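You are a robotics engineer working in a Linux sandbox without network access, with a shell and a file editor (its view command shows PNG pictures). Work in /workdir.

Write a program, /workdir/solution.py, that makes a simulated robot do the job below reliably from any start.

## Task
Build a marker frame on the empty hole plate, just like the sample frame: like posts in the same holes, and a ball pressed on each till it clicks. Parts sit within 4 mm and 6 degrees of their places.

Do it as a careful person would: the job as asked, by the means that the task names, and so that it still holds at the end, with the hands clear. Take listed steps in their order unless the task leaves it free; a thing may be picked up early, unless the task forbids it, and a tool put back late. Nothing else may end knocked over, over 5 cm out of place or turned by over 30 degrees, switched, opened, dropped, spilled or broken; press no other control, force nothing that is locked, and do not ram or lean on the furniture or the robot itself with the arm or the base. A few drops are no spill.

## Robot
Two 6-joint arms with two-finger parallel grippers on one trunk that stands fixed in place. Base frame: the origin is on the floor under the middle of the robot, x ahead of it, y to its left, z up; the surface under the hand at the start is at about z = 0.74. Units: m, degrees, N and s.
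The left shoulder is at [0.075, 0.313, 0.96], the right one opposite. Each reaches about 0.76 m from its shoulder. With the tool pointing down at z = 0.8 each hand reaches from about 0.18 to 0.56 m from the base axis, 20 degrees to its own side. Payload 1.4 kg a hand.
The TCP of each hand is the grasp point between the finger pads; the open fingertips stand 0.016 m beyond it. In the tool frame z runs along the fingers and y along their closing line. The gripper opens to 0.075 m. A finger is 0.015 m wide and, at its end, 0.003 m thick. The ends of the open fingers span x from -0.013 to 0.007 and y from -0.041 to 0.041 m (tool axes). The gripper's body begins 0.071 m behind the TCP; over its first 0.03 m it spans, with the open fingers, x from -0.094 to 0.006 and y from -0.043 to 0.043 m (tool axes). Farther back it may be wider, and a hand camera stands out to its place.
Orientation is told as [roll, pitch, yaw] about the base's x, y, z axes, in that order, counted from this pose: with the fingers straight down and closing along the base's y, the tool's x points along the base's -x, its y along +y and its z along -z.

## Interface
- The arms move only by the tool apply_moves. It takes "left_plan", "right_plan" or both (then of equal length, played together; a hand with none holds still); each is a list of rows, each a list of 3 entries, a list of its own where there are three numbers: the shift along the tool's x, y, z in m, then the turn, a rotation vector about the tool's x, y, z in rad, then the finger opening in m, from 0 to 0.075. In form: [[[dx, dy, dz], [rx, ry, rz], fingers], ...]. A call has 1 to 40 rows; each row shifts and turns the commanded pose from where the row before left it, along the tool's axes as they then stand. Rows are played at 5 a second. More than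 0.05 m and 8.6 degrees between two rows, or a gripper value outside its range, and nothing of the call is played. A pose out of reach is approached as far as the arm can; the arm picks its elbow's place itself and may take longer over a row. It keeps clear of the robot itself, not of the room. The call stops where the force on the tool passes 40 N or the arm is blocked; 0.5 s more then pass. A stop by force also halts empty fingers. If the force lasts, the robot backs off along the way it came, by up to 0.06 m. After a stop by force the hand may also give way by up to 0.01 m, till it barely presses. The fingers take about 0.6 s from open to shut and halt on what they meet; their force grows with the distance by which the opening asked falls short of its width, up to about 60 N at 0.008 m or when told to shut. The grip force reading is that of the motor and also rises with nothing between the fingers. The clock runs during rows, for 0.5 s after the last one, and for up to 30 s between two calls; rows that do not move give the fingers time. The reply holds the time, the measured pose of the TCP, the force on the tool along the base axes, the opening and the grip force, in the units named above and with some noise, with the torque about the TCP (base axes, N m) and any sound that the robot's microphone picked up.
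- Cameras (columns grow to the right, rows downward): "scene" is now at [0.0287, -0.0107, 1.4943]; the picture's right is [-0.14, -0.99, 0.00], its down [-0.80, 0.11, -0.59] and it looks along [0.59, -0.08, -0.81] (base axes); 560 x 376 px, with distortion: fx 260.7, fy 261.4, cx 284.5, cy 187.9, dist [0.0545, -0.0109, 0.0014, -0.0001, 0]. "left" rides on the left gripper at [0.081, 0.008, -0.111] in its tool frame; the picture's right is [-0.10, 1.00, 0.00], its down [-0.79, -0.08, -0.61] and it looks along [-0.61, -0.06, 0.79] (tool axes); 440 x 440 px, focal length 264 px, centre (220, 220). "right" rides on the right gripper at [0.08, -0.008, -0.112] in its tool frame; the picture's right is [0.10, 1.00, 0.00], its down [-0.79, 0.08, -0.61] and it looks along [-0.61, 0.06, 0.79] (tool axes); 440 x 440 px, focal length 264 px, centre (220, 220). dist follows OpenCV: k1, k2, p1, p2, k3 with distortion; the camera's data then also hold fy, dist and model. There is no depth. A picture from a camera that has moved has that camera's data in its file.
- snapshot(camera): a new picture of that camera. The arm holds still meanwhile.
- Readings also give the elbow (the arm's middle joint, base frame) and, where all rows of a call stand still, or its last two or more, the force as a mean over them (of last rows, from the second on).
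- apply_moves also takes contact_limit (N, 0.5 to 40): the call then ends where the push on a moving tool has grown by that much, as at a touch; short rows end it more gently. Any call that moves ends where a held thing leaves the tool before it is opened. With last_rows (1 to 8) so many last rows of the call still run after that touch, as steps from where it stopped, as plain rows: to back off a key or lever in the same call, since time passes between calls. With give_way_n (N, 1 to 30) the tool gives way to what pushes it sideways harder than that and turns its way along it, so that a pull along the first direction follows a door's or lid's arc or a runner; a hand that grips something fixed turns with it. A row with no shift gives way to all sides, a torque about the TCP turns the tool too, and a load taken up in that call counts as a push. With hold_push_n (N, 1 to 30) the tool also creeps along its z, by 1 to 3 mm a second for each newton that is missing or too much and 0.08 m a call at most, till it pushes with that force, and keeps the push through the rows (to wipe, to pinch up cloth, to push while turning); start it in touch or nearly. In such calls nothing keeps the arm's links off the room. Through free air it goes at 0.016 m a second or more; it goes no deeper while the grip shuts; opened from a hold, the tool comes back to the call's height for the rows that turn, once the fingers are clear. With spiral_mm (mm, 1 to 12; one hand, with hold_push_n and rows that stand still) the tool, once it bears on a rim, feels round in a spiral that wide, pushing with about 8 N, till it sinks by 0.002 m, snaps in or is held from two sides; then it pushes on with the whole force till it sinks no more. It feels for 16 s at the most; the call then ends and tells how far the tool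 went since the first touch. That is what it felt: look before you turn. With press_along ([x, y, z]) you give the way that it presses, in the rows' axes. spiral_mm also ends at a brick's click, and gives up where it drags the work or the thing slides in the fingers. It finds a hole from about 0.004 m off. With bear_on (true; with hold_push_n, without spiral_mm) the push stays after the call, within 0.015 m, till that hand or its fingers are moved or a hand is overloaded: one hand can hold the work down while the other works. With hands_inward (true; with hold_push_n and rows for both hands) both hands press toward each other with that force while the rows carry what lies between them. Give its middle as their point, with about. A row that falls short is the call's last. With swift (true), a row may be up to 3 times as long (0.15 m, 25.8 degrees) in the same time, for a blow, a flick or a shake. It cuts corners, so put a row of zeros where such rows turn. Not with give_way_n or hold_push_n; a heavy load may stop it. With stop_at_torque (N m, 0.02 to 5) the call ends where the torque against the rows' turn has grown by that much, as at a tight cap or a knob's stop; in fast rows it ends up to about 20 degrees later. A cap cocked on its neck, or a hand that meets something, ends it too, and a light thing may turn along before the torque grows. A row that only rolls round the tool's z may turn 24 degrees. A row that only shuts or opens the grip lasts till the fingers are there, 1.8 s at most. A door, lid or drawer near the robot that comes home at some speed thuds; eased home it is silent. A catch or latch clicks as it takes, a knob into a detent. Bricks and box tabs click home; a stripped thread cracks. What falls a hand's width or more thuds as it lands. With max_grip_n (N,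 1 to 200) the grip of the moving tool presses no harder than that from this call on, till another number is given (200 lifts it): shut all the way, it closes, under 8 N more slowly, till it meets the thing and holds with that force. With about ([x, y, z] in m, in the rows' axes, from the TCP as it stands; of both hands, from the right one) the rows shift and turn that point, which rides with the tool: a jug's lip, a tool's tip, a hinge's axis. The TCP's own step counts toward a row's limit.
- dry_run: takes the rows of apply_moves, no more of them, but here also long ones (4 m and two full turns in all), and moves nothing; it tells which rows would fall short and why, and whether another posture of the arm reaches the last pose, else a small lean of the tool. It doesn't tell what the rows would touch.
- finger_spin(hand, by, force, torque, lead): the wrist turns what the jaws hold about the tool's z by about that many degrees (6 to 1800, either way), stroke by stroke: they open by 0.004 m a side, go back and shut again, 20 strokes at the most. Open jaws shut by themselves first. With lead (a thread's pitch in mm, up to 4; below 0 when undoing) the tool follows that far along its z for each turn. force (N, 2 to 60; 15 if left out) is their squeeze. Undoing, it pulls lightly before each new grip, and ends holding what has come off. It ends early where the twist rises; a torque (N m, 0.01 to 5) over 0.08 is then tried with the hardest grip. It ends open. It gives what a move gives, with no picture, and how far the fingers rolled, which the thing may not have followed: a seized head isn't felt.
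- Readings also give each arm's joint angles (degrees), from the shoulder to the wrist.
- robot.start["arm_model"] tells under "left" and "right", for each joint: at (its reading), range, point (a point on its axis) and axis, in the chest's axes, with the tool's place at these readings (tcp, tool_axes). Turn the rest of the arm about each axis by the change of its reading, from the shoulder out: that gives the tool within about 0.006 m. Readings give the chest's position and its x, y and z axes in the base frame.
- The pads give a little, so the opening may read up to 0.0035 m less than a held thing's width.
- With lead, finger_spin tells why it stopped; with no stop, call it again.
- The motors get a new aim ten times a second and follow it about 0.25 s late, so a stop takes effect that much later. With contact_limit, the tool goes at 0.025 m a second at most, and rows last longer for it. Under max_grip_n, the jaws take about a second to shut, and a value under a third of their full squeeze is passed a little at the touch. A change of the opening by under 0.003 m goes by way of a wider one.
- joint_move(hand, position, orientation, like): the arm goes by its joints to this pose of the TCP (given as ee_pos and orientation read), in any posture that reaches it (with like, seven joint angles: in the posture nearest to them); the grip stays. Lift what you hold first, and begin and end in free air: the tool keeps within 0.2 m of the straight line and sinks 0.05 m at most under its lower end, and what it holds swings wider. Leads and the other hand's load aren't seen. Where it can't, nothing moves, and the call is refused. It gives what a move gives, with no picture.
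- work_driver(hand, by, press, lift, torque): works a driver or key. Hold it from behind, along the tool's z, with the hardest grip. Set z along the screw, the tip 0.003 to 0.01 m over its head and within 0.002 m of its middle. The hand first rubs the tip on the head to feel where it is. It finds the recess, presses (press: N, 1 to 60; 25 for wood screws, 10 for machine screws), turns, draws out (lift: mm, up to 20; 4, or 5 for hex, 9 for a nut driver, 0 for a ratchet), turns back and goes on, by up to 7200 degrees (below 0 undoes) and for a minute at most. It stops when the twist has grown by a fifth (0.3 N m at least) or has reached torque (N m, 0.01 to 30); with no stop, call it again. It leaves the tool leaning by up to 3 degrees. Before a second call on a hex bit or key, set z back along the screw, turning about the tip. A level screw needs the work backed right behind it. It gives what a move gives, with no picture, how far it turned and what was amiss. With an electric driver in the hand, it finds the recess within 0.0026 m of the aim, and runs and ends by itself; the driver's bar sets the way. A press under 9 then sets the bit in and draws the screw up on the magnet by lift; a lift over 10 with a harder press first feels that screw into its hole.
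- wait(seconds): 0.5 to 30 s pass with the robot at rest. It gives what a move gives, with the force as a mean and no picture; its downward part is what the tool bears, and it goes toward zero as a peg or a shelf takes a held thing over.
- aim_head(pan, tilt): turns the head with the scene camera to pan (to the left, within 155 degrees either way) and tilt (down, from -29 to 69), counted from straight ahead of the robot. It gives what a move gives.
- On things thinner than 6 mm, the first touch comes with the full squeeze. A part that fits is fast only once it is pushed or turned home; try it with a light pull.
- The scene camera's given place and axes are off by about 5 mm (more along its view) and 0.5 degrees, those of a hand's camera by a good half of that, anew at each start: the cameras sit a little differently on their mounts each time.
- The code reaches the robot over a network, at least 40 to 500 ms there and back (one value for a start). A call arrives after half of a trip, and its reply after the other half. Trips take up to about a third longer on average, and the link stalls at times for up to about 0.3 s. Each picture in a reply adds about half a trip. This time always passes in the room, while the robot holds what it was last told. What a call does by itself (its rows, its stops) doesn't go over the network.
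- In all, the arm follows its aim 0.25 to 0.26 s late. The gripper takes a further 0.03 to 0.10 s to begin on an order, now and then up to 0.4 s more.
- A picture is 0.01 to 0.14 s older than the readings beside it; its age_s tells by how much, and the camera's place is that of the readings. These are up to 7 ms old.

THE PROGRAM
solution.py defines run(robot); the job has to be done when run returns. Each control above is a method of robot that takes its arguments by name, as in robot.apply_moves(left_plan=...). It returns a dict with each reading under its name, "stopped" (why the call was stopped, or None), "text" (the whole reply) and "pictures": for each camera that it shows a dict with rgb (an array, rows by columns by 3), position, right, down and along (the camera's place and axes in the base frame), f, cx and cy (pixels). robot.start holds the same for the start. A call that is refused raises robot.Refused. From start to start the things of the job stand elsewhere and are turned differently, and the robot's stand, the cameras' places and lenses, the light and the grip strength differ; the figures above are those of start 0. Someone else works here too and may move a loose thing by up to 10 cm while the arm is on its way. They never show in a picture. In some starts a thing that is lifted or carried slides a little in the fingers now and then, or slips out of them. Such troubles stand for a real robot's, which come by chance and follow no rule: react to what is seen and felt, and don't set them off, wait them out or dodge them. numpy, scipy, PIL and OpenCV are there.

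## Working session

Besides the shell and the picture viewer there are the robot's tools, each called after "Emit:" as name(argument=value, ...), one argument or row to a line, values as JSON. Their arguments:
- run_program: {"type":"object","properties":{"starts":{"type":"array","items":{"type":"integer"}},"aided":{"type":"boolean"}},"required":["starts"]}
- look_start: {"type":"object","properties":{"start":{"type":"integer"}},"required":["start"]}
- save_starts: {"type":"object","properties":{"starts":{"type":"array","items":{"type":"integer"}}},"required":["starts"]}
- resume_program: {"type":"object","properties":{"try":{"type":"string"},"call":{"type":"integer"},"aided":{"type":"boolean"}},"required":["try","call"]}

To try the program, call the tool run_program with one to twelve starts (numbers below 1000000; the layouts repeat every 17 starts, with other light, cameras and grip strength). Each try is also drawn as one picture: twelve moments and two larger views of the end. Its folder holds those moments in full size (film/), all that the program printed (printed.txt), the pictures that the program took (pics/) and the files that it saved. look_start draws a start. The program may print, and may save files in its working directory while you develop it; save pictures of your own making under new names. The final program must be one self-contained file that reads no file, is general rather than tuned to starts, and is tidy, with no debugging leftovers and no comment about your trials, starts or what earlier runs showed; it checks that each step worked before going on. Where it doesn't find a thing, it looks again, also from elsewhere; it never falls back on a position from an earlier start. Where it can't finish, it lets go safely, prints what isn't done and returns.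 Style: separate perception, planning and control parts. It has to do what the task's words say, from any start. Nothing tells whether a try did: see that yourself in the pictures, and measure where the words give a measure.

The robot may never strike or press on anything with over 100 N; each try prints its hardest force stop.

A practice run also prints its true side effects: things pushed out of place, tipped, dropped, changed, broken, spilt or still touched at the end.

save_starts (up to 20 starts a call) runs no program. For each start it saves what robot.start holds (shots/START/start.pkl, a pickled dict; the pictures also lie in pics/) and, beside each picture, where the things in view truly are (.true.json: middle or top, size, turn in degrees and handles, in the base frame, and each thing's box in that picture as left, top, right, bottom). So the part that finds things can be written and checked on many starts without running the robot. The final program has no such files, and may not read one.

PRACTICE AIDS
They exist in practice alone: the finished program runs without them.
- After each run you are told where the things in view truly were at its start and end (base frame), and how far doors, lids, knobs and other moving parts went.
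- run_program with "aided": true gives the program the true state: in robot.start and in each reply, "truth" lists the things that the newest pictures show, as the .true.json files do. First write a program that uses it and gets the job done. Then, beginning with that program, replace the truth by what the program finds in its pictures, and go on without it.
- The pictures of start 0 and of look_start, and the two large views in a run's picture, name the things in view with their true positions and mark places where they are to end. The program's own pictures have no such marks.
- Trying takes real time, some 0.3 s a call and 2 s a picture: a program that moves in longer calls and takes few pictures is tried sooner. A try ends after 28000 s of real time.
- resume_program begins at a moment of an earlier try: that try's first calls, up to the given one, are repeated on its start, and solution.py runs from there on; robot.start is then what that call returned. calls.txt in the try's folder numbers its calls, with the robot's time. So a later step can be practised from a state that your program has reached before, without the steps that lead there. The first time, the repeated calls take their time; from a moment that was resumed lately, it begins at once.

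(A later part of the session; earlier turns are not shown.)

```bash
cd /workdir; cat src/p3_plan.py src/p3b_choice.py
```

```text
# =============================================================================
# Planning: what is where, and room for the hand
# =============================================================================

@dataclass(frozen=True, eq=False)
class Block:
    """Something in the way: a rounded rectangle, from the floor up to its pose."""
    pose: Pose
    half: np.ndarray
    radius: float = 0.0
    room: float = 10 * MM    # how far the hand would like to keep from it

    @classmethod
    def around(cls, part):
        radius = part.kind.radius
        low, high = part.at(radius - part.kind.below), part.at(part.kind.above - radius)
        middle, run = (low + high) / 2, high - low
        pose = level_pose(*middle[:2], max(low[Z], high[Z]) + radius, np.arctan2(run[Y], run[X]))
        return cls(pose, np.array([norm(run[:2]) / 2, 0]), radius, 18 * MM)

    def gaps(self, points):
        local = (points - self.pose.pos) @ self.pose.rot
        x, y = np.abs(local[..., X]) - self.half[X], np.abs(local[..., Y]) - self.half[Y]
        beside = np.hypot(np.maximum(x, 0), np.maximum(y, 0)) - self.radius
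        above = local[..., Z]
        return np.where(np.minimum(beside, above) > 0, np.hypot(beside, above), np.maximum(beside, above))


TABLE = Block(level_pose(0.57, 0, TABLE_Z, 0), np.array([0.5, 0.7]))
ROBOT_BODY = Block(level_pose(-0.03, 0, 0.89, 0), np.array([0.2, 0.5]), room=28 * MM)


def least_gaps(blocks, poses, points):
    """For each pose and block, how near these points of the tool come to it."""
    placed = poses.place_all(points)
    reach = norm(points).max() + 0.05
    gaps = [block.gaps(placed).min(-1) if block.gaps(poses.pos).min() < reach
            else np.full(poses.pos.shape[:-1], 0.05) for block in blocks]
    return np.stack(gaps, -1)


@lru_cache
def hand_points(opening):
    """Points on the skin of the fingers, the gripper's body and its camera."""
    half = []
    for z in np.array([16, 8, 1, -6, -16, -26, -37, -48, -60]) * MM:
        far, thickness = np.interp(z, FINGER_Z, FINGER_FAR_X), np.interp(z, FINGER_Z, FINGER_THICKNESS)
        xs = np.linspace(far, FINGER_NEAR_X, 2 + int((FINGER_NEAR_X - far) / (14 * MM)))
        half.append(grid_of(xs, opening / 2 + np.array([0, thickness]), [z]))
    half.append(grid_of(np.linspace(-94, 6, 7), [8, 26, 44], [-71]) * MM)
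    half.append(grid_of([-94, 6], [8, 26, 44], [-90, -115, -145]) * MM)
    half.append(grid_of([30, 50], [8], [-135]) * MM)
    half.append(grid_of([62, 81, 100], [9, 27], [-130, -105]) * MM)
    half = np.vstack(half)
    return np.vstack([half, half * [1, -1, 1]])


def part_points(part):
    """Points on the skin of a part."""
    first, second = across(part.axis)
    ring = np.array([first, second, -first, -second]) * part.kind.radius
    heights = np.linspace(-part.kind.below, part.kind.body, 5)
    return (part.origin + heights[:, None, None] * part.axis + ring).reshape(-1, 3)


@dataclass(frozen=True)
class Slot:
    """One part of the frame: a post in a hole, or the ball on that post."""
    kind: Kind
    hole: int
    post: Kind

    def __str__(self):
        return f"{self.kind.name} at {HOLE_NAMES[self.hole]}"

    def on(self, plate):
        return seated(self.kind, plate, self.hole, self.post)

    @property
    def base(self):
        return Slot(self.post, self.hole, self.post)


@dataclass(frozen=True)
class Layout:
    """Where everything on the table is."""
    table: Block
    plate: Pose
    sample: Pose
    slots: tuple
    filled: frozenset = frozenset()
    loose: tuple = ()
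    holders: tuple = ()
    clutter: tuple = ()

    @property
    def plates(self):
        return self.plate, self.sample

    @property
    def missing(self):
        return [slot for slot in self.slots if slot not in self.filled]

    def mounted(self, but=None):
        return ([slot.on(self.sample) for slot in self.slots]
                + [slot.on(self.plate) for slot in self.filled if slot != but])

    def slabs(self):
        return ([Block(plate_middle(plate), PLATE_HALF) for plate in self.plates]
                + [Block(holder, HOLDER_HALF) for holder in self.holders])

    def walls(self):
        """Behind and beside the table there may be walls."""
        ways = np.array([[1, 0], [0, 1], [0, -1]]) * (self.table.half + 1)
        return [Block(self.table.pose.shifted([*way, 1]), np.ones(2), room=20 * MM) for way in ways]

    def blocks(self, but=None):
        """Everything that is in the way, but for one loose part or filled slot."""
        parts = [part for part in self.loose if part is not but] + self.mounted(but)
        return [TABLE, ROBOT_BODY, *self.walls(), *self.slabs(), *(Block(*patch) for patch in self.clutter),
                *map(Block.around, parts)]

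    def on_table(self, part):
        return covers(self.table.pose, self.table.half, part.middle, -25 * MM)

    def support(self, point):
        """The height of what a part at this place rests on."""
        return max([TABLE_Z] + [slab.pose.pos[Z] for slab in self.slabs() if covers(slab.pose, slab.half, point)])


# =============================================================================
# Planning: grips and stances
# =============================================================================

SPINS = np.arange(0, 360, 10) * DEG
LEANS = np.arange(-39, 52, 3) * DEG
SQUARE = np.array([0, 180]) * DEG
CAMERA_IN_TOOL = np.array([81, 0, -111]) * MM
LOOK_LIFT = 75 * MM
IMPOSSIBLE = 1000.0


@dataclass(frozen=True, eq=False)
class Stance:
    """A pose of the tool at a part, and that part in the tool frame."""
    cost: float
    tool: Pose
    grip: Part


def cost_of(option):
    return option.cost


def pick_opening(grip):
    return 2 * (grip.kind.radius + abs(grip.origin[Y])) + 20 * MM


def tilt_of(grip):
    """How far the tool leans when the gripped part is upright."""
    return np.arctan2(-grip.axis[X], -grip.axis[Z])


@lru_cache
def upright_grips(kind):
    """An upright part in the tool frame, for each lean of the tool."""
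    pad = np.array([-1, 0, 4] if kind is BALL else [2, 0, 10]) * MM
    height = 0.0 if kind is BALL else max(kind.body / 2 + 1 * MM, kind.body - 16 * MM)
    axes = UP @ tool_rotation(np.r_[-10:35:5, 33:61:3] * DEG, 0.0)
    return [Part(kind, pad - axis * height, axis) for axis in axes]


def stance_costs(model, poses, grip, blocks):
    """For tool poses with this grip: how much the hand lacks ease, room and sight of the part."""
    q = model.joints(poses)
    possible = in_range(q) & in_range(model.joints(poses.shifted(LOOK_LIFT * UP)), 3 * DEG)
    possible &= poses.rot[:, Z, Z] < -0.4
    costs = np.full(len(q), IMPOSSIBLE)
    if not possible.any():
        return costs
    poses, q = poses[possible], q[possible]
    gaps = least_gaps(blocks, poses, hand_points(round(pick_opening(grip), 3)))
    wanted = np.array([block.room for block in blocks])
    crowding = np.sum((np.maximum(wanted - gaps, 0) / (5 * MM)) ** 2, -1)
    crowding[np.any(gaps < wanted / 7, -1)] = IMPOSSIBLE
    sight_lines = np.linspace([grip.tip, grip.origin], [CAMERA_IN_TOOL] * 2, 14)[2:].reshape(-1, 3)
    parts = [block for block in blocks if block.radius] or [ROBOT_BODY]
    hidden = 2 * ramp(least_gaps(parts, poses, sight_lines).min(-1), 9 * MM, 2 * MM)
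    to_limit = np.minimum(q - JOINT_RANGE[0], JOINT_RANGE[1] - q).min(-1)
    strain = ((q[:, 5] / (80 * DEG)) ** 2 + ((q[:, 4] - np.pi / 2) / (45 * DEG)) ** 2
              + 2 * ramp(q[:, 2], 65 * DEG, 34 * DEG) + 2 * ramp(to_limit, 8 * DEG, 0)
              + 30 * poses.rot[:, Z, Y] ** 2)
    costs[possible] = np.minimum(crowding + hidden + strain, IMPOSSIBLE)
    return costs


def upright_stance(model, grip, part, blocks):
    """The best of the tool poses that put the gripped part where an upright part is."""
    rot = tool_rotation(tilt_of(grip), 0.0)
    rot = turn_about(Z, SPINS) @ turn_between(rot @ grip.axis, UP) @ rot
    poses = Pose(rot, part.origin - rot @ grip.origin)
    costs = stance_costs(model, poses, grip, blocks)
    return Stance(costs.min(), poses[costs.argmin()], grip)


def lying_stances(model, part, blocks, skews, aside=0.0):
    """Ways to grip a lying part, with the tool's yaw off the part's heading by one of the skews.

    A ball's middle then sits so far aside from the tool's middle plane.
    """
    lean, skew = grid_of(LEANS, skews).T
    rot = tool_rotation(lean, np.arctan2(part.axis[Y], part.axis[X]) + skew)
    if part.kind is BALL:
        pad, spot = np.array([1.5 * MM, aside, 8.5 * MM]), part.origin
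    else:
        pad, spot = np.array([3.5, 0, 13]) * MM, part.at(part.kind.body - 6 * MM)
    poses = Pose(rot, spot - rot @ pad)
    costs = stance_costs(model, poses, Part(part.kind, pad), blocks) + (10 if aside else 25) * np.sin(skew) ** 2
    return [Stance(costs[index], poses[index], part.moved(poses[index].inverse()))
            for index in np.flatnonzero(costs < IMPOSSIBLE)]


def ways_to_take(model, part, blocks):
    """The stances from which a part can be gripped.  A lying ball may also be taken askew or endwise."""
    if part.upright:
        return [upright_stance(model, grip, part, blocks) for grip in upright_grips(part.kind)]
    if part.kind is not BALL:
        return lying_stances(model, part, blocks, SQUARE)
    stances = lying_stances(model, part, blocks, np.add.outer(SQUARE, spread(56 * DEG, 8 * DEG)).ravel())
    for sign in (-1, 1):
        stances += lying_stances(model, part, blocks, sign * 90 * DEG + spread(16 * DEG, 4 * DEG), -sign * 4 * MM)
    return stances


def shifted_to(stance, part):
    """A stance's tool pose, following the part to where it has been found since."""
    tool, planned = stance.tool, stance.grip.moved(stance.tool)
    swing = np.arctan2(np.cross(planned.axis, part.axis)[Z], dot(planned.axis[:2], part.axis[:2]))
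    if not part.upright and abs(swing) < 15 * DEG:
        tool = tool.turned(turn_about(Z, swing), planned.middle)
    return tool.shifted(part.middle - planned.middle)


def nearest_pose(grip, part, tool):
    """The tool pose that puts the gripped part where part is, turning least from tool."""
    rot = turn_between(tool.rot @ grip.axis, part.axis) @ tool.rot
    return Pose(rot, part.origin - rot @ grip.origin)


# =============================================================================
# Planning: paths
# =============================================================================

ROW_STEP, ROW_TURN = 22 * MM, 5 * DEG


def straight(start, end, step=ROW_STEP):
    """Poses on the straight way from start to end, without start."""
    swing = turn_vector(end.rot @ start.rot.T)
    count = int(np.ceil(max(norm(end.pos - start.pos) / step, norm(swing) / ROW_TURN, 1)))
    shares = np.linspace(0, 1, count + 1)[1:, None]
    return Pose(turn(shares * swing) @ start.rot, start.pos + shares * (end.pos - start.pos))


def sweep(model, start, end):
    """Joint angles on the way from one pose to another, slowing toward the end."""
    first, last = model.joints(start), model.joints(end)
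    rows = max(norm(end.pos - start.pos) / ROW_STEP, np.abs(last - first).max() / ROW_TURN)
    shares = np.linspace(0, 1, int(1.15 * rows) + 3)[1:, None]
    return first + (1 - (1 - shares) ** 1.5) * (last - first)


def route(model, start, end, blocks, points):
    """Joint angles that rise, cross and sink from start to end, as low as leaves room."""
    best = (-np.inf, None)
    for level in np.arange(min(start.pos[Z], end.pos[Z]), 1.0, 10 * MM):
        first, last = (pose.shifted(max(level - pose.pos[Z], 0) * UP) for pose in (start, end))
        crossing = sweep(model, first, last)
        path = [model.joints(straight(start, first))] if level > start.pos[Z] else []
        path += [crossing] + ([model.joints(straight(last, end, 15 * MM))] if level > end.pos[Z] else [])
        path = np.vstack(path)
        if not in_range(path, 6 * DEG).all():
            continue
        halfway = (crossing + np.vstack([model.joints(first), crossing[:-1]])) / 2
        gap = least_gaps(blocks, model.pose(np.vstack([crossing, halfway])), points).min()
        if gap > best[0]:
            best = (gap, path)
        if gap > 22 * MM:
            break
    return best[1]


def park_pose(side):
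    """Where a hand hides nothing from the head camera."""
    return Pose(tool_rotation(0.0, 10 * DEG * side), np.array([0.27, 0.395 * side, 0.96]))


def search_poses(side):
    """Poses from which a hand's camera sweeps its half of the table."""
    return [Pose(tool_rotation(tilt * DEG, side * yaw * DEG), np.array([x, side * y, 0.95]))
            for x, y, tilt, yaw in ((0.28, 0.36, -10, 5), (0.3, 0.24, -10, -35), (0.33, 0.08, 0, -40),
                                    (0.46, 0.12, 10, -25), (0.46, 0.3, 10, 0))]


def viewing_postures(model, plate, blocks, count):
    """Joint angles, as unlike each other as may be, from which the camera sees the plate well."""
    tilt, swing, distance, aside = grid_of(np.array([0, 15, 30, 40]) * DEG, spread(50 * DEG, 25 * DEG),
                                           [0.24, 0.29, 0.34, 0.4, 0.46], spread(20 * DEG, 20 * DEG)).T
    yaw = bearing(model.side, plate.pos) + swing
    slant = np.minimum(tilt + 18 * DEG, np.maximum(45 * DEG, tilt + 15 * DEG))
    eye = plate.pos + distance[:, None] * (np.cos(slant)[:, None] * UP
                                           - np.sin(slant)[:, None] * heading(yaw + aside))
    rot = tool_rotation(tilt, yaw)
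    poses = Pose(rot, eye - rot @ CAMERA_IN_TOOL)
    q = model.joints(poses)
    usable = in_range(q) & (least_gaps(blocks, poses, hand_points(FULL_OPENING)).min(-1) > 30 * MM)
    usable &= poses.pos[:, X] > 0.25
    q, blur = q[usable], (distance / np.cos(slant))[usable]
    if not len(q):
        return q
    q = q[blur <= max(0.49, np.sort(blur)[:3 * count].max())]
    traits = q * [3, 1.5, 1, 1.5, 1.5, 1]
    chosen = [norm(traits - traits.mean(0)).argmin()]
    while len(chosen) < min(count, len(q)):
        chosen.append(norm(traits[:, None] - traits[chosen]).min(1).argmax())
    return q[chosen[:1] + sorted(chosen[1:], key=lambda index: q[index, 5])]
# =============================================================================
# Planning: which part goes next, and where
# =============================================================================

RELAY_COST = 14.0
EASY_REACH = 0.69
LONGEST_PULL = 42 * MM


@dataclass(frozen=True, eq=False)
class Move:
    """A part, the arm that takes it and how, and the slot that it is meant for.

    A move that is not direct only puts the part down where it can be gripped better.
    """
    cost: float
    side: int
    part: Part
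    stance: Stance
    slot: Slot
    direct: bool


@dataclass(frozen=True, eq=False)
class Trouble:
    """A place where a step has failed, and with which arm and grip."""
    place: np.ndarray
    side: int
    grip: Part


def wariness(troubles, side, grip, part):
    """The cost of trying again what has failed; another grip or arm costs less."""
    return sum(9 + (trouble.side == side) * (3 + 6 * (angle_between(trouble.grip.axis, grip.axis) < 11 * DEG))
               for trouble in troubles if norm(trouble.place - part.origin) < 15 * MM)


def can_stand_up(grip):
    """Whether the hand keeps clear of the table when it holds the lying part upright."""
    return -40 * DEG < tilt_of(grip) < 52 * DEG and abs(grip.axis[Y]) < 0.2


def overturn_cost(tilt):
    """The more a ball lies on its head, the harder it is to stand up."""
    return (np.maximum(tilt - LYING_BALL_TILT, 0) / (8 * DEG)) ** 2


def relay_cost(grip, part):
    """The cost of putting a part down and taking it anew; twice if it cannot be stood up at once."""
    if part.upright or can_stand_up(grip):
        return RELAY_COST + (tilt_of(grip) / (45 * DEG)) ** 2
    return 2 * RELAY_COST + overturn_cost(angle_between(tool_rotation(LEANS[2:-2], 0.0) @ grip.axis, UP).min())


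def mount_stance(model, grip, slot, layout):
    """Mounting is surest with the camera looking down on the plate at a slant."""
    stance = upright_stance(model, grip, slot.on(layout.plate), layout.blocks(slot.base))
    tilt = tilt_of(grip) / DEG
    return replace(stance, cost=stance.cost + ((tilt - 12) / 18) ** 2 + 2 * max(tilt - 48, 0))


def choose_move(models, layout, slots, troubles):
    """The next move toward filling these slots, or None if no part for them can be gripped.

    Parts are shared out among the slots first.  Then goes the part that is easy
    to take and whose slot would be hardest to reach once the others are filled.
    """
    @lru_cache(maxsize=None)
    def picks(part):
        """The best ways to take a part, as (cost, cost of a relay, side, stance)."""
        ways = [(stance.cost + wariness(troubles, side, stance.grip, part),
                 relay_cost(stance.grip, part), side, stance)
                for side, model in models.items() for stance in ways_to_take(model, part, layout.blocks(part))]
        return sorted(ways, key=lambda way: way[0] + way[1])[:60]

    @lru_cache(maxsize=None)
    def mounting(side, grip, slot):
        return (mount_stance(models[side], grip, slot, layout).cost
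                + wariness(troubles, side, grip, slot.on(layout.plate)))

    def best_move(part, slot):
        easiest = min(mounting(side, grip, slot) for side in models for grip in upright_grips(slot.kind))
        moves = [Move(IMPOSSIBLE, 0, part, None, slot, False)]
        for cost, relay, side, stance in picks(part):
            moves.append(Move(cost + relay + easiest, side, part, stance, slot, False))
            if cost < IMPOSSIBLE and (part.upright or part.kind is not BALL):
                moves.append(Move(cost + mounting(side, stance.grip, slot), side, part, stance, slot, True))
        return min(moves, key=cost_of)

    chosen = []
    for kind in (*POSTS, BALL):
        table = [[best_move(part, slot) for slot in slots if slot.kind is kind]
                 for part in layout.loose if part.kind is kind]
        if table:
            pairs = zip(*linear_sum_assignment([[move.cost for move in row] for row in table]))
            chosen += [table[row][column] for row, column in pairs]

    def urgency(move):
        if not move.direct:
            return 10 * (not move.part.upright) - 0.3 * move.cost
        crowded = replace(layout, filled=layout.filled | set(slots) - {move.slot})
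        now, later = (mount_stance(models[move.side], move.stance.grip, move.slot, state).cost
                      for state in (layout, crowded))
        return min(later - now, 30) - 0.3 * (move.cost - now)

    return max((move for move in chosen if move.cost < IMPOSSIBLE), key=urgency, default=None)


def free_places(layout, count):
    """Well spaced places on the table with much room, in easy reach of both arms."""
    places = grid_of(np.arange(0.3, 0.63, 0.02), spread(0.4, 0.02), [TABLE_Z])
    room = np.min([block.gaps(places) for block in layout.blocks() if block is not TABLE], axis=0)
    merit = np.minimum(room, 70 * MM) - 0.1 * norm(places - [0.42, 0, TABLE_Z]) - (room < 30 * MM)
    chosen = []
    for place in places[np.argsort(-merit)]:
        if len(chosen) < count and all(norm(place - other) > 70 * MM for other in chosen):
            chosen.append(place)
    return chosen


def standing_spots(models, side, held, layout, slot):
    """Ways to stand the held part on the table; the costs include taking it on to the slot."""
    blocks = layout.blocks()
    mounts = sorted(((mount_stance(model, grip, slot, layout).cost, model, grip)
                     for model in models.values() for grip in upright_grips(held.kind)), key=score_of)[:8]
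    for place in free_places(layout, 14):
        part = Part(held.kind, place + held.kind.below * UP)
        stance = upright_stance(models[side], held, part, blocks)
        if stance.cost < IMPOSSIBLE:
            later = min(cost + upright_stance(model, grip, part, blocks).cost for cost, model, grip in mounts)
            yield replace(stance, cost=stance.cost + later - mounts[0][0])


def lying_spots(models, side, held, layout):
    """Ways to lay the held part on the table; the costs include standing it up afterwards."""
    blocks, kind = layout.blocks(), held.kind
    tilts = angle_between(tool_rotation(LEANS, 0.0) @ held.axis, UP)
    if kind is BALL:
        unfit = overturn_cost(tilts) + IMPOSSIBLE * (tilts < 60 * DEG)
    else:
        unfit = ((tilts - 90 * DEG) / (2 * DEG)) ** 2
    for place in free_places(layout, 8):
        for yaw in np.arange(0, 360, 20) * DEG:
            rot = tool_rotation(LEANS, yaw)
            poses = Pose(rot, place + kind.radius * UP - rot @ held.middle)
            costs = stance_costs(models[side], poses, held, blocks)
            best = np.argmin(costs + unfit)
            if costs[best] + unfit[best] < IMPOSSIBLE:
                part = held.moved(poses[best])
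                later = min((stance.cost + relay_cost(stance.grip, part) for model in models.values()
                             for stance in lying_stances(model, part, blocks, SQUARE)), default=IMPOSSIBLE)
                yield Stance(costs[best] + unfit[best] + later, poses[best], held)


def choose_spot(models, side, held, layout, slot):
    """The stance that puts the held part down so that it is easiest to go on from there, or None."""
    spots = list(standing_spots(models, side, held, layout, slot))
    if all(spot.cost > RELAY_COST for spot in spots):
        spots += lying_spots(models, side, held, layout)
    return min(spots, key=cost_of, default=None)


def choose_pull(layout, longest):
    """A short free shift of the plate, if that is needed to bring all holes within reach."""
    def farthest(shift):
        places = layout.plate.place(HOLES[[slot.hole for slot in layout.missing]]) + shift
        return np.min([norm((places - shoulder_of(side))[:, :2]) for side in SIDES.values()], axis=0).max()

    if farthest(0.0) < EASY_REACH or longest < 10 * MM:
        return None
    corners = grid_of(np.linspace(-1, 1, 21), np.linspace(-1, 1, 15), [0]) * [*PLATE_HALF, 0] - 15 * MM * UP
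    footprint = plate_middle(layout.plate).place(corners)
    others = replace(layout, plate=layout.sample, filled=frozenset()).blocks()[1:]
    shifts = [length * heading(angle) for length in np.linspace(0.4, 1, 4) * longest
              for angle in np.arange(120, 241, 15) * DEG]
    free = [shift for shift in shifts if min(block.gaps(footprint + shift).min() for block in others) > 6 * MM]
    return min(free, key=farthest, default=None)


def pulls_straight(layout, slot, shift):
    """Whether a pull at this slot's post shifts the plate without turning it much."""
    return norm(np.cross(slot.on(layout.plate).origin - plate_middle(layout.plate).pos, unit(shift))) < 40 * MM
```

```bash
cd /workdir; sed -n 1,420p src/p2_see.py
```

```text
# =============================================================================
# Perception: pictures
# =============================================================================

TABLE_COLOUR = np.array([0.85, 1.0, 0.86])   # under white light, green set to 1


def table_colour(rgb):
    """The table's colour in a picture: that of its greenest large area."""
    smooth = cv2.blur(rgb.astype(np.float32), (5, 5))
    r, g, b = np.moveaxis(smooth, -1, 0)
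    greenness = g / (r + b + 1) * (g > 60)
    return np.median(smooth[np.abs(greenness - np.percentile(greenness, 92)) < 0.015], axis=0)


def camera_pose(picture):
    axes = np.stack([picture["right"], picture["down"], picture["along"]], 1)
    return Pose(Rotation.from_matrix(axes).as_matrix(), np.array(picture["position"], float))


def sample(image, pixels, outside=0.0):
    """Interpolated values of an image at any array of (column, row) places."""
    flat = np.nan_to_num(pixels.reshape(-1, 2), nan=-9).astype(np.float32)
    width = 1024
    padded = np.zeros((-(-max(len(flat), 1) // width) * width, 2), np.float32)
    padded[:len(flat)] = flat
    values = cv2.remap(image, padded.reshape(-1, width, 2), None, cv2.INTER_LINEAR,
                       borderMode=cv2.BORDER_CONSTANT, borderValue=(outside,) * 3)
    return values.reshape(len(padded), -1)[:len(flat)].reshape(pixels.shape[:-1] + image.shape[2:])


class View:
    """A white-balanced picture with its camera, and the hand if that is in it."""

    def __init__(self, picture, camera, table, tool=None, opening=None):
        self.camera, self.tool, self.opening = camera, tool, opening
        self.focal = np.array([picture["f"], picture.get("fy", picture["f"])])
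        self.centre = np.array([picture["cx"], picture["cy"]]) - 0.5
        self.distortion = np.array(picture.get("dist", np.zeros(5)), float)
        self.rgb = (picture["rgb"] * (TABLE_COLOUR / table)).astype(np.float32)
        self.size = np.array(self.rgb.shape[1::-1])

    @property
    def eye(self):
        return self.camera.pos

    def project(self, points):
        local = (points - self.eye) @ self.camera.rot
        flat = local[..., :2] / np.maximum(local[..., 2:], 1e-3)
        if self.distortion.any():
            k1, k2, p1, p2, k3 = self.distortion
            x, y = flat[..., 0], flat[..., 1]
            r2 = np.minimum(x * x + y * y, 4.0)
            radial = 1 + r2 * (k1 + r2 * (k2 + r2 * k3))
            flat = np.stack([x * radial + 2 * p1 * x * y + p2 * (r2 + 2 * x * x),
                             y * radial + 2 * p2 * x * y + p1 * (r2 + 2 * y * y)], -1)
        return flat * self.focal + self.centre

    def rays(self, pixels):
        flat = ((pixels - self.centre) / self.focal).reshape(-1, 1, 2)
        flat = cv2.undistortPoints(flat, np.eye(3), self.distortion).reshape(pixels.shape)
        return unit(np.concatenate([flat, np.ones_like(flat[..., :1])], -1)) @ self.camera.rot.T

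    def at_height(self, points, z):
        """Where the lines of sight through these points come to height z."""
        rays = points - self.eye
        return self.eye + rays * ((z - self.eye[Z]) / np.minimum(rays[..., Z], -1e-4))[..., None]

    def shows(self, points, margin=1.5 * MM):
        """Whether points are in the picture and not behind the hand."""
        pixels = self.project(points)
        shown = np.all((pixels > 3) & (pixels < self.size - 4), axis=-1)
        if self.tool is not None:
            to_tool = self.tool.inverse()
            eye = to_tool.place(self.eye)
            rays = to_tool.place(points) - eye
            depths = np.minimum(np.arange(0.06, 0.175, 0.0025), norm(rays)[..., None])
            along = eye + unit(rays)[..., None, :] * depths[..., None]
            shown &= ~inside_hand(along, self.opening, margin).any(-1)
        return shown

    @cached_property
    def likeness(self):
        """For each colour that matters, how much every pixel looks like it (0 to 1)."""
        r, g, b = np.moveaxis(self.rgb, -1, 0)
        light = (r + g + b) / 3
        hue = (g - b) / np.maximum(r - b, 0.05)
        scale = np.maximum(light, 0.3)
        warmth, greenness = (r - b) / scale, (g - (r + b) / 2) / scale
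        maps = {
            "red": ramp((r - g) / scale, 0.05, 0.4) * ramp(hue, 0.55, 0.35) * ramp(r, 1.15, 0.95),
            "orange": ramp(r - b, 0.4, 0.8) * ramp(hue, 0.2, 0.3) * ramp(hue, 0.65, 0.55),
            "yellow": ramp(warmth, 0.35, 0.65) * ramp(hue, 0.48, 0.6) * ramp(light, 0.12, 0.25),
            "blue": ramp(-warmth, 0.12, 0.5),
            "beige": ramp(warmth, 0.07, 0.13) * ramp(greenness, 0.1, 0.06) * ramp(light, 0.7, 0.95),
            "pale": ramp(greenness, 0.125, 0.06) * ramp(np.abs(warmth), 0.15, 0.08)
            * ramp(light, 0.45, 0.65),
            "green": ramp(greenness, 0.07, 0.12) * ramp(np.abs(warmth), 0.3, 0.15)
            * ramp(light, 0.3, 0.45),
            "dark": ramp(self.rgb.max(-1), 0.6, 0.35),
        }
        return {name: image.astype(np.float32) for name, image in maps.items()}

    @cached_property
    def contrast(self):
        """Linear colour mixes, in which an edge of that colour keeps its exact place."""
        r, g, b = np.moveaxis(self.rgb, -1, 0)
        light = (r + g + b) / 3
        return {"red": r - g, "yellow": (r + g) / 2 - b, "blue": b - r, "dark": -light,
                "white": self.rgb.min(-1),
                "any": np.stack([light, r + b - 2 * g, 1.2 * (r - b)], -1)}


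class Chart:
    """A picture redrawn on a level plane, as if seen from straight above."""

    def __init__(self, view, low, high, cell, z):
        self.low, self.cell = np.array(low[:2]), cell
        xs, ys = np.meshgrid(np.arange(low[X], high[X], cell), np.arange(low[Y], high[Y], cell))
        self.points = np.stack([xs, ys, np.full_like(xs, z)], -1)
        self.pixels = view.project(self.points)
        step = 1 if view.tool is None else 4
        shown = view.shows(self.points[::step, ::step], 3 * MM).astype(np.float32)
        self.shown = cv2.resize(shown, xs.shape[::-1], interpolation=cv2.INTER_LINEAR)

    def draw(self, image):
        return sample(image, self.pixels)

    def read(self, drawing, points):
        return sample(drawing, (points[..., :2] - self.low) / self.cell)

    def offsets(self, reach):
        """The (x, y) places of the cells of a square filter."""
        steps = spread(reach, self.cell)
        return np.stack(np.meshgrid(steps, steps), -1)


def contrast_filter(inside, outside):
    return (inside / inside.sum() - outside / outside.sum()).astype(np.float32)


# =============================================================================
# Perception: plates, holders and clutter
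# =============================================================================

def find_rectangles(chart, drawing, half, count, least):
    """Level poses (yaw up to a half turn) of the best matching rectangles."""
    offsets = chart.offsets(norm(half) + 12 * MM)
    yaws = np.arange(0, 180, 3) * DEG
    scores = []
    for yaw in yaws:
        beyond = np.max(np.abs(offsets @ turn_about(Z, yaw)[:2, :2]) - half, axis=-1)
        kernel = contrast_filter((beyond < 0) & (beyond > -20 * MM), (beyond > 0) & (beyond < 10 * MM))
        scores.append(cv2.filter2D(drawing, -1, kernel))
    best, yaw_index = np.max(scores, axis=0), np.argmax(scores, axis=0)
    found = []
    while len(found) < count and best.max() > least:
        cell = np.unravel_index(best.argmax(), best.shape)
        found.append(level_pose(*chart.points[cell], yaws[yaw_index[cell]]))
        best[norm(chart.points - chart.points[cell]) < 1.8 * half.min()] = 0
    return found


def ring_response(view, chart):
    distance = norm(chart.offsets(13 * MM))
    kernel = contrast_filter(np.abs(distance - RING_RADIUS) < 1.3 * MM,
                             (distance < 4 * MM) | (np.abs(distance - 11.5 * MM) < 1.3 * MM))
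    return cv2.filter2D(chart.draw(view.contrast["white"]), -1, kernel) * chart.shown


def search_plate(view, guess, reach, swing):
    """The level pose near the guess that best explains rings, outline and corner mark.

    Returns it with its score and, for each hole, the nearest ring and its strength.
    """
    span = reach + 0.15
    chart = Chart(view, guess.pos - span, guess.pos + span, 1.5 * MM, PLATE_Z)
    rings = ring_response(view, chart)
    rings = np.clip(rings / max(np.percentile(rings, 99.95), 0.05), 0, 1).astype(np.float32)
    soft_rings = cv2.GaussianBlur(cv2.dilate(rings, np.ones((5, 5))), (0, 0), 1.5)
    mark = cv2.GaussianBlur(chart.draw(view.likeness["orange"]), (0, 0), 3)
    dark = (chart.draw(view.likeness["dark"]) - 0.5) * chart.shown

    steps = grid_of(spread(reach, 3 * MM), spread(reach, 3 * MM), spread(swing, 1.5 * DEG))
    poses = level_pose(guess.pos[X] + steps[:, 0], guess.pos[Y] + steps[:, 1], PLATE_Z,
                       guess.yaw + steps[:, 2])
    border = np.array([[x, y, 0] for x in (-1, -0.5, 0, 0.5, 1) for y in (-1, -0.33, 0.33, 1)
                       if 1 in (abs(x), abs(y))])
    inner = PLATE_MIDDLE + border * [*(PLATE_HALF - 6 * MM), 0]
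    scores = (chart.read(soft_rings, poses.place_all(HOLES)).sum(-1)
              + 4 * chart.read(mark, poses.place(CORNER_MARK))
              + 8 * chart.read(dark, poses.place_all(inner)).mean(-1))
    pose = poses[scores.argmax()]

    around = np.pad(grid_of(*[spread(7 * MM, 0.5 * MM)] * 2), ((0, 0), (0, 1)))
    places = pose.place(HOLES)[:, None] + around
    strength = chart.read(rings, places)
    return pose, scores.max(), places[np.arange(len(HOLES)), strength.argmax(1)], strength.max(1)


def nudged(pose, change):
    return Pose(turn(change[3:]) @ pose.rot, pose.pos + change[:3])


@dataclass(frozen=True)
class PlateSight:
    """A plate as one picture shows it, with the covariance of (shift, turn)."""
    pose: Pose
    covariance: np.ndarray
    rings: int


def table_share(view, plate):
    """How much of a plate's top shows the table instead, as it does if the plate is a hole off."""
    points = plate_middle(plate).place(grid_of(*np.linspace(7 * MM - PLATE_HALF, PLATE_HALF - 7 * MM, 15).T, [0]))
    return np.mean(sample(view.likeness["green"], view.project(points)) * view.shows(points))


def track_plate(view, guess, least_rings):
    """Fit the plate's full pose to its white rings, from a guess a few mm off."""
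    doubt = np.repeat([6 * MM, 1 * DEG], 3)
    spokes = np.tile(heading(np.arange(20) * 18 * DEG), (len(HOLES), 1))
    hole_of = np.repeat(np.arange(len(HOLES)), 20)
    on_ring = HOLES[hole_of] + spokes * RING_RADIUS
    shown = view.shows(guess.place(on_ring), 2.5 * MM)
    change = np.zeros(6)
    for reach in (4.5 * MM, 3.2 * MM, 2.6 * MM):
        pose = nudged(guess, change * doubt)
        steps = np.linspace(-reach, reach, 25)
        profile = sample(view.contrast["white"], view.project(
            pose.place(on_ring[:, None] + spokes[:, None] * steps[:, None])))
        floor = np.maximum(profile[:, :3].min(1), profile[:, -3:].min(1))
        height = profile.max(1) - floor
        good = shown & (floor < 0.65) & (height > 0.2)
        if good.sum() < 20:
            return None
        weight = np.clip(profile - (floor + 0.4 * height)[:, None], 0, None)[good]
        ridge = on_ring[good] + spokes[good] * (weight @ steps / weight.sum(1))[:, None]
        seen = view.project(pose.place(ridge))
        tangent = view.project(pose.place(ridge + np.cross(UP, spokes[good]) * 1e-4)) - seen
        normal = unit(tangent[:, ::-1] * [1, -1])

        def misfit(values):
            pixels = view.project(nudged(guess, values * doubt).place(on_ring[good]))
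            return np.concatenate([dot(pixels - seen, normal) / 0.25, values])

        fit = least_squares(misfit, change, loss="soft_l1")
        change = fit.x
    agreeing = np.bincount(hole_of[good][np.abs(fit.fun[:-6]) < 2], minlength=len(HOLES))
    rings = int(np.sum(agreeing >= 8))
    pose = nudged(guess, change * doubt)
    if rings < least_rings or agreeing.sum() < 0.7 * good.sum() or table_share(view, pose) > 0.04:
        return None
    return PlateSight(pose, np.linalg.inv(fit.jac.T @ fit.jac) * np.outer(doubt, doubt), rings)


def locate_plate(view, guess, least_rings, reach):
    """The plate's pose in a hand camera's picture, when the guess may be off by reach."""
    pose, score, rings, strength = search_plate(view, guess, reach, 9 * DEG)
    clear = strength > 0.35
    if clear.sum() < 4 or score < 5:
        return None
    doubt = np.repeat([15 * MM, 4 * DEG], 3)
    seen = view.project(rings[clear])

    def misfit(values):
        pixels = view.project(nudged(pose, values * doubt).place(HOLES[clear]))
        return np.concatenate([(pixels - seen).ravel() / 0.7, values])

    change = least_squares(misfit, np.zeros(6), loss="soft_l1").x
    return track_plate(view, nudged(pose, change * doubt), least_rings)


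def find_plates(view):
    """Rough poses of the hole plates in the head camera's picture, the clearest first."""
    chart = Chart(view, *WORK_AREA, 4 * MM, (TABLE_Z + PLATE_Z) / 2)
    found = []
    for middle in find_rectangles(chart, chart.draw(view.likeness["dark"]), PLATE_HALF, 4, 0.35):
        tries = []
        for yaw in (middle.yaw, middle.yaw + np.pi):
            pos = middle.pos - turn_about(Z, yaw) @ PLATE_MIDDLE
            tries.append(search_plate(view, level_pose(*pos, yaw), 12 * MM, 6 * DEG)[:2])
        found.append(max(tries, key=lambda result: result[1]))
    return [pose for pose, score in sorted(found, key=lambda result: -result[1]) if score > 8][:2]


def find_table(view):
    """The middle and half size of the table's top."""
    chart = Chart(view, WORK_AREA[0] - 0.15, WORK_AREA[1] + 0.15, 4 * MM, TABLE_Z)
    green = (chart.draw(view.likeness["green"]) > 0.5).astype(np.uint8)
    labels = cv2.connectedComponents(cv2.morphologyEx(green, cv2.MORPH_OPEN, np.ones((5, 5))))[1]
    areas = np.bincount(labels.ravel(), minlength=2)
    top = chart.points[(labels > 0) & (areas[labels] > areas[1:].max() / 20)]
    low, high = np.percentile(top, [0.1, 99.9], axis=0)
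    return level_pose(*(low + high) / 2, 0), (high - low)[:2] / 2


def find_holders(view):
    """The poses of the holders' tops.  The one with dark holes is the thicker."""
    chart = Chart(view, *WORK_AREA, 3 * MM, PEG_HOLDER_Z)
    poses = find_rectangles(chart, chart.draw(view.likeness["beige"]), HOLDER_HALF, 2, 0.45)
    nests = HOLDER_NESTS[:, None] + grid_of(*[spread(8 * MM, 2 * MM)] * 2, [0])
    lights = [sample(view.contrast["white"], view.project(pose.place(nests))) for pose in poses]
    shades = [np.median(light.min(1)) / np.median(light) for light in lights]
    limit = np.mean(shades) if len(shades) == 2 else 0.62
    return [Pose(pose.rot, view.at_height(pose.pos, HOLE_HOLDER_Z if shade < limit else PEG_HOLDER_Z))
            for pose, shade in zip(poses, shades)]


def find_bulky_things(view):
    """Large coloured patches, as (pose of the highest that their top may be, half size)."""
    chart = Chart(view, WORK_AREA[0], WORK_AREA[1] + [0.3, 0.4], 3 * MM, TABLE_Z)
    found = []
    for colour in ("red", "yellow", "blue"):
        mask = (chart.draw(view.likeness[colour]) > 0.2).astype(np.uint8)
        mask = cv2.morphologyEx(mask, cv2.MORPH_CLOSE, np.ones((5, 5)))
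        mask = cv2.morphologyEx(mask, cv2.MORPH_OPEN, np.ones((9, 9)))
        for contour in cv2.findContours(mask, cv2.RETR_EXTERNAL, cv2.CHAIN_APPROX_SIMPLE)[0]:
            middle, size, angle = cv2.minAreaRect(contour)
            half = np.array(size) * chart.cell / 2
            if half.prod() > (20 * MM) ** 2:
                height = np.clip(3 * half.min() - 70 * MM, 5 * MM, 0.4)
                place = chart.low + np.array(middle) * chart.cell
                found.append((level_pose(*place, TABLE_Z + height, angle * DEG), half))
    return found


# =============================================================================
# Perception: posts, balls and fingertips
# =============================================================================

BEVEL = 0.4 * MM        # how much its rounded rims shorten a post's outline
COLOUR_FRINGE = 0.7     # pixels by which colour fades out inside an outline
GLOW = 0.1              # pixels by which a pale ball looks larger than it is


def silhouette_scores(view, kind, middles, axes, likeness):
    """For many placements of a part: its colour within the outline, less that round it."""
    rays = unit(middles - view.eye)
    slant = dot(axes, rays)[:, None]
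    lengthwise = unit(axes - rays * slant + 1e-6)
    crosswise = np.cross(rays, lengthwise) * kind.radius
    if kind is BALL:
        half_length = kind.radius
        circle = heading(np.arange(10) * 36 * DEG)[:, :2]
        inside, outside = np.vstack([0.3 * circle[::2], 0.75 * circle]), 1.35 * circle
    else:
        half_length = kind.body / 2 * np.sqrt(1 - slant ** 2) + kind.radius * np.abs(slant)
        inside = grid_of(np.linspace(-0.8, 0.8, 6), [-0.55, 0, 0.55])
        outside = np.vstack([grid_of([-0.5, 0, 0.5], [-1.6, 1.6]), grid_of([-1.25, 1.25], [-0.4, 0.4])])

    def mean_at(pattern):
        points = (middles[:, None] + (lengthwise * half_length)[:, None] * pattern[:, :1]
                  + crosswise[:, None] * pattern[:, 1:])
        return sample(likeness, view.project(points)).mean(1)

    return mean_at(inside) - 0.6 * mean_at(outside)


def spot_part(view, kind, seed, reach, step, support, likeness):
    """How a part best stands, and a post best lies, near the line of sight through seed.

    Returns (score, part) for each, the better first.
    """
    floor = support(view.at_height(seed, PLATE_Z + kind.body / 2))
    shifts = np.pad(grid_of(*[spread(reach, step)] * 2), ((0, 0), (0, 1)))

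    def best(axis, z, bonus=0.0):
        middles = view.at_height(seed, z) + shifts
        scores = silhouette_scores(view, kind, middles, np.broadcast_to(axis, middles.shape), likeness)
        return scores.max() + bonus, Part(kind, middles[scores.argmax()] - axis * kind.body / 2, axis)

    if kind is BALL:
        return [best(UP, floor + BALL.below)]
    standing = best(UP, max(floor, TABLE_Z + kind.below) + kind.body / 2, 0.1)
    lying = max((best(axis, floor + kind.radius) for axis in heading(np.arange(0, 180, 12) * DEG)), key=score_of)
    return sorted([standing, lying], key=score_of, reverse=True)


def paint_out(view, likeness, part, grow):
    """Remove a part's outline from a colour map, so that it is not found again."""
    ends = view.project(np.array([part.origin, part.at(part.kind.body)]))
    depth = dot(part.middle - view.eye, view.camera.rot[:, Z])
    width = 2 * part.kind.radius * view.focal[0] / max(depth, 0.05) + 2 * grow
    start, end = (tuple(int(v) for v in np.clip(np.round(16 * p), -1e5, 1e5)) for p in ends)
    cv2.line(likeness, start, end, 0.0, int(np.ceil(width)), cv2.LINE_8, 4)


def likeness_without(view, kind, known):
    likeness = view.likeness[kind.colour].copy()
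    for part in known:
        if part.kind is kind:
            paint_out(view, likeness, part, 1.5)
    return likeness


def spot_parts(view, kind, support, known):
    """All that looks like a part of this kind, with scores, other than those known."""
    likeness = likeness_without(view, kind, known)
    chart = Chart(view, *WORK_AREA, 2 * MM, PLATE_Z + kind.body / 2)
    blur = 0.6 * kind.radius / chart.cell
    untried = chart.shown.copy()
    found = []
    for _ in range(40):
        drawing = chart.draw(likeness)
        blobs = (cv2.GaussianBlur(drawing, (0, 0), blur)
                 - cv2.GaussianBlur(drawing, (0, 0), 3 * blur)) * untried
        if blobs.max() < 0.17:
            break
        seed = chart.points[np.unravel_index(blobs.argmax(), blobs.shape)]
        score, part = spot_part(view, kind, seed, 8 * MM + kind.body / 2, 1.5 * MM, support, likeness)[0]
        untried[norm(chart.points - seed) < 2 * kind.radius] = 0
        if score > 0.45:
            found.append((score, part))
            paint_out(view, likeness, part, 1.5)
    return found


def arc(centre, radius, toward, sideways, angles):
    """Points and tangents of a circle, the angles counted from the direction toward."""
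```

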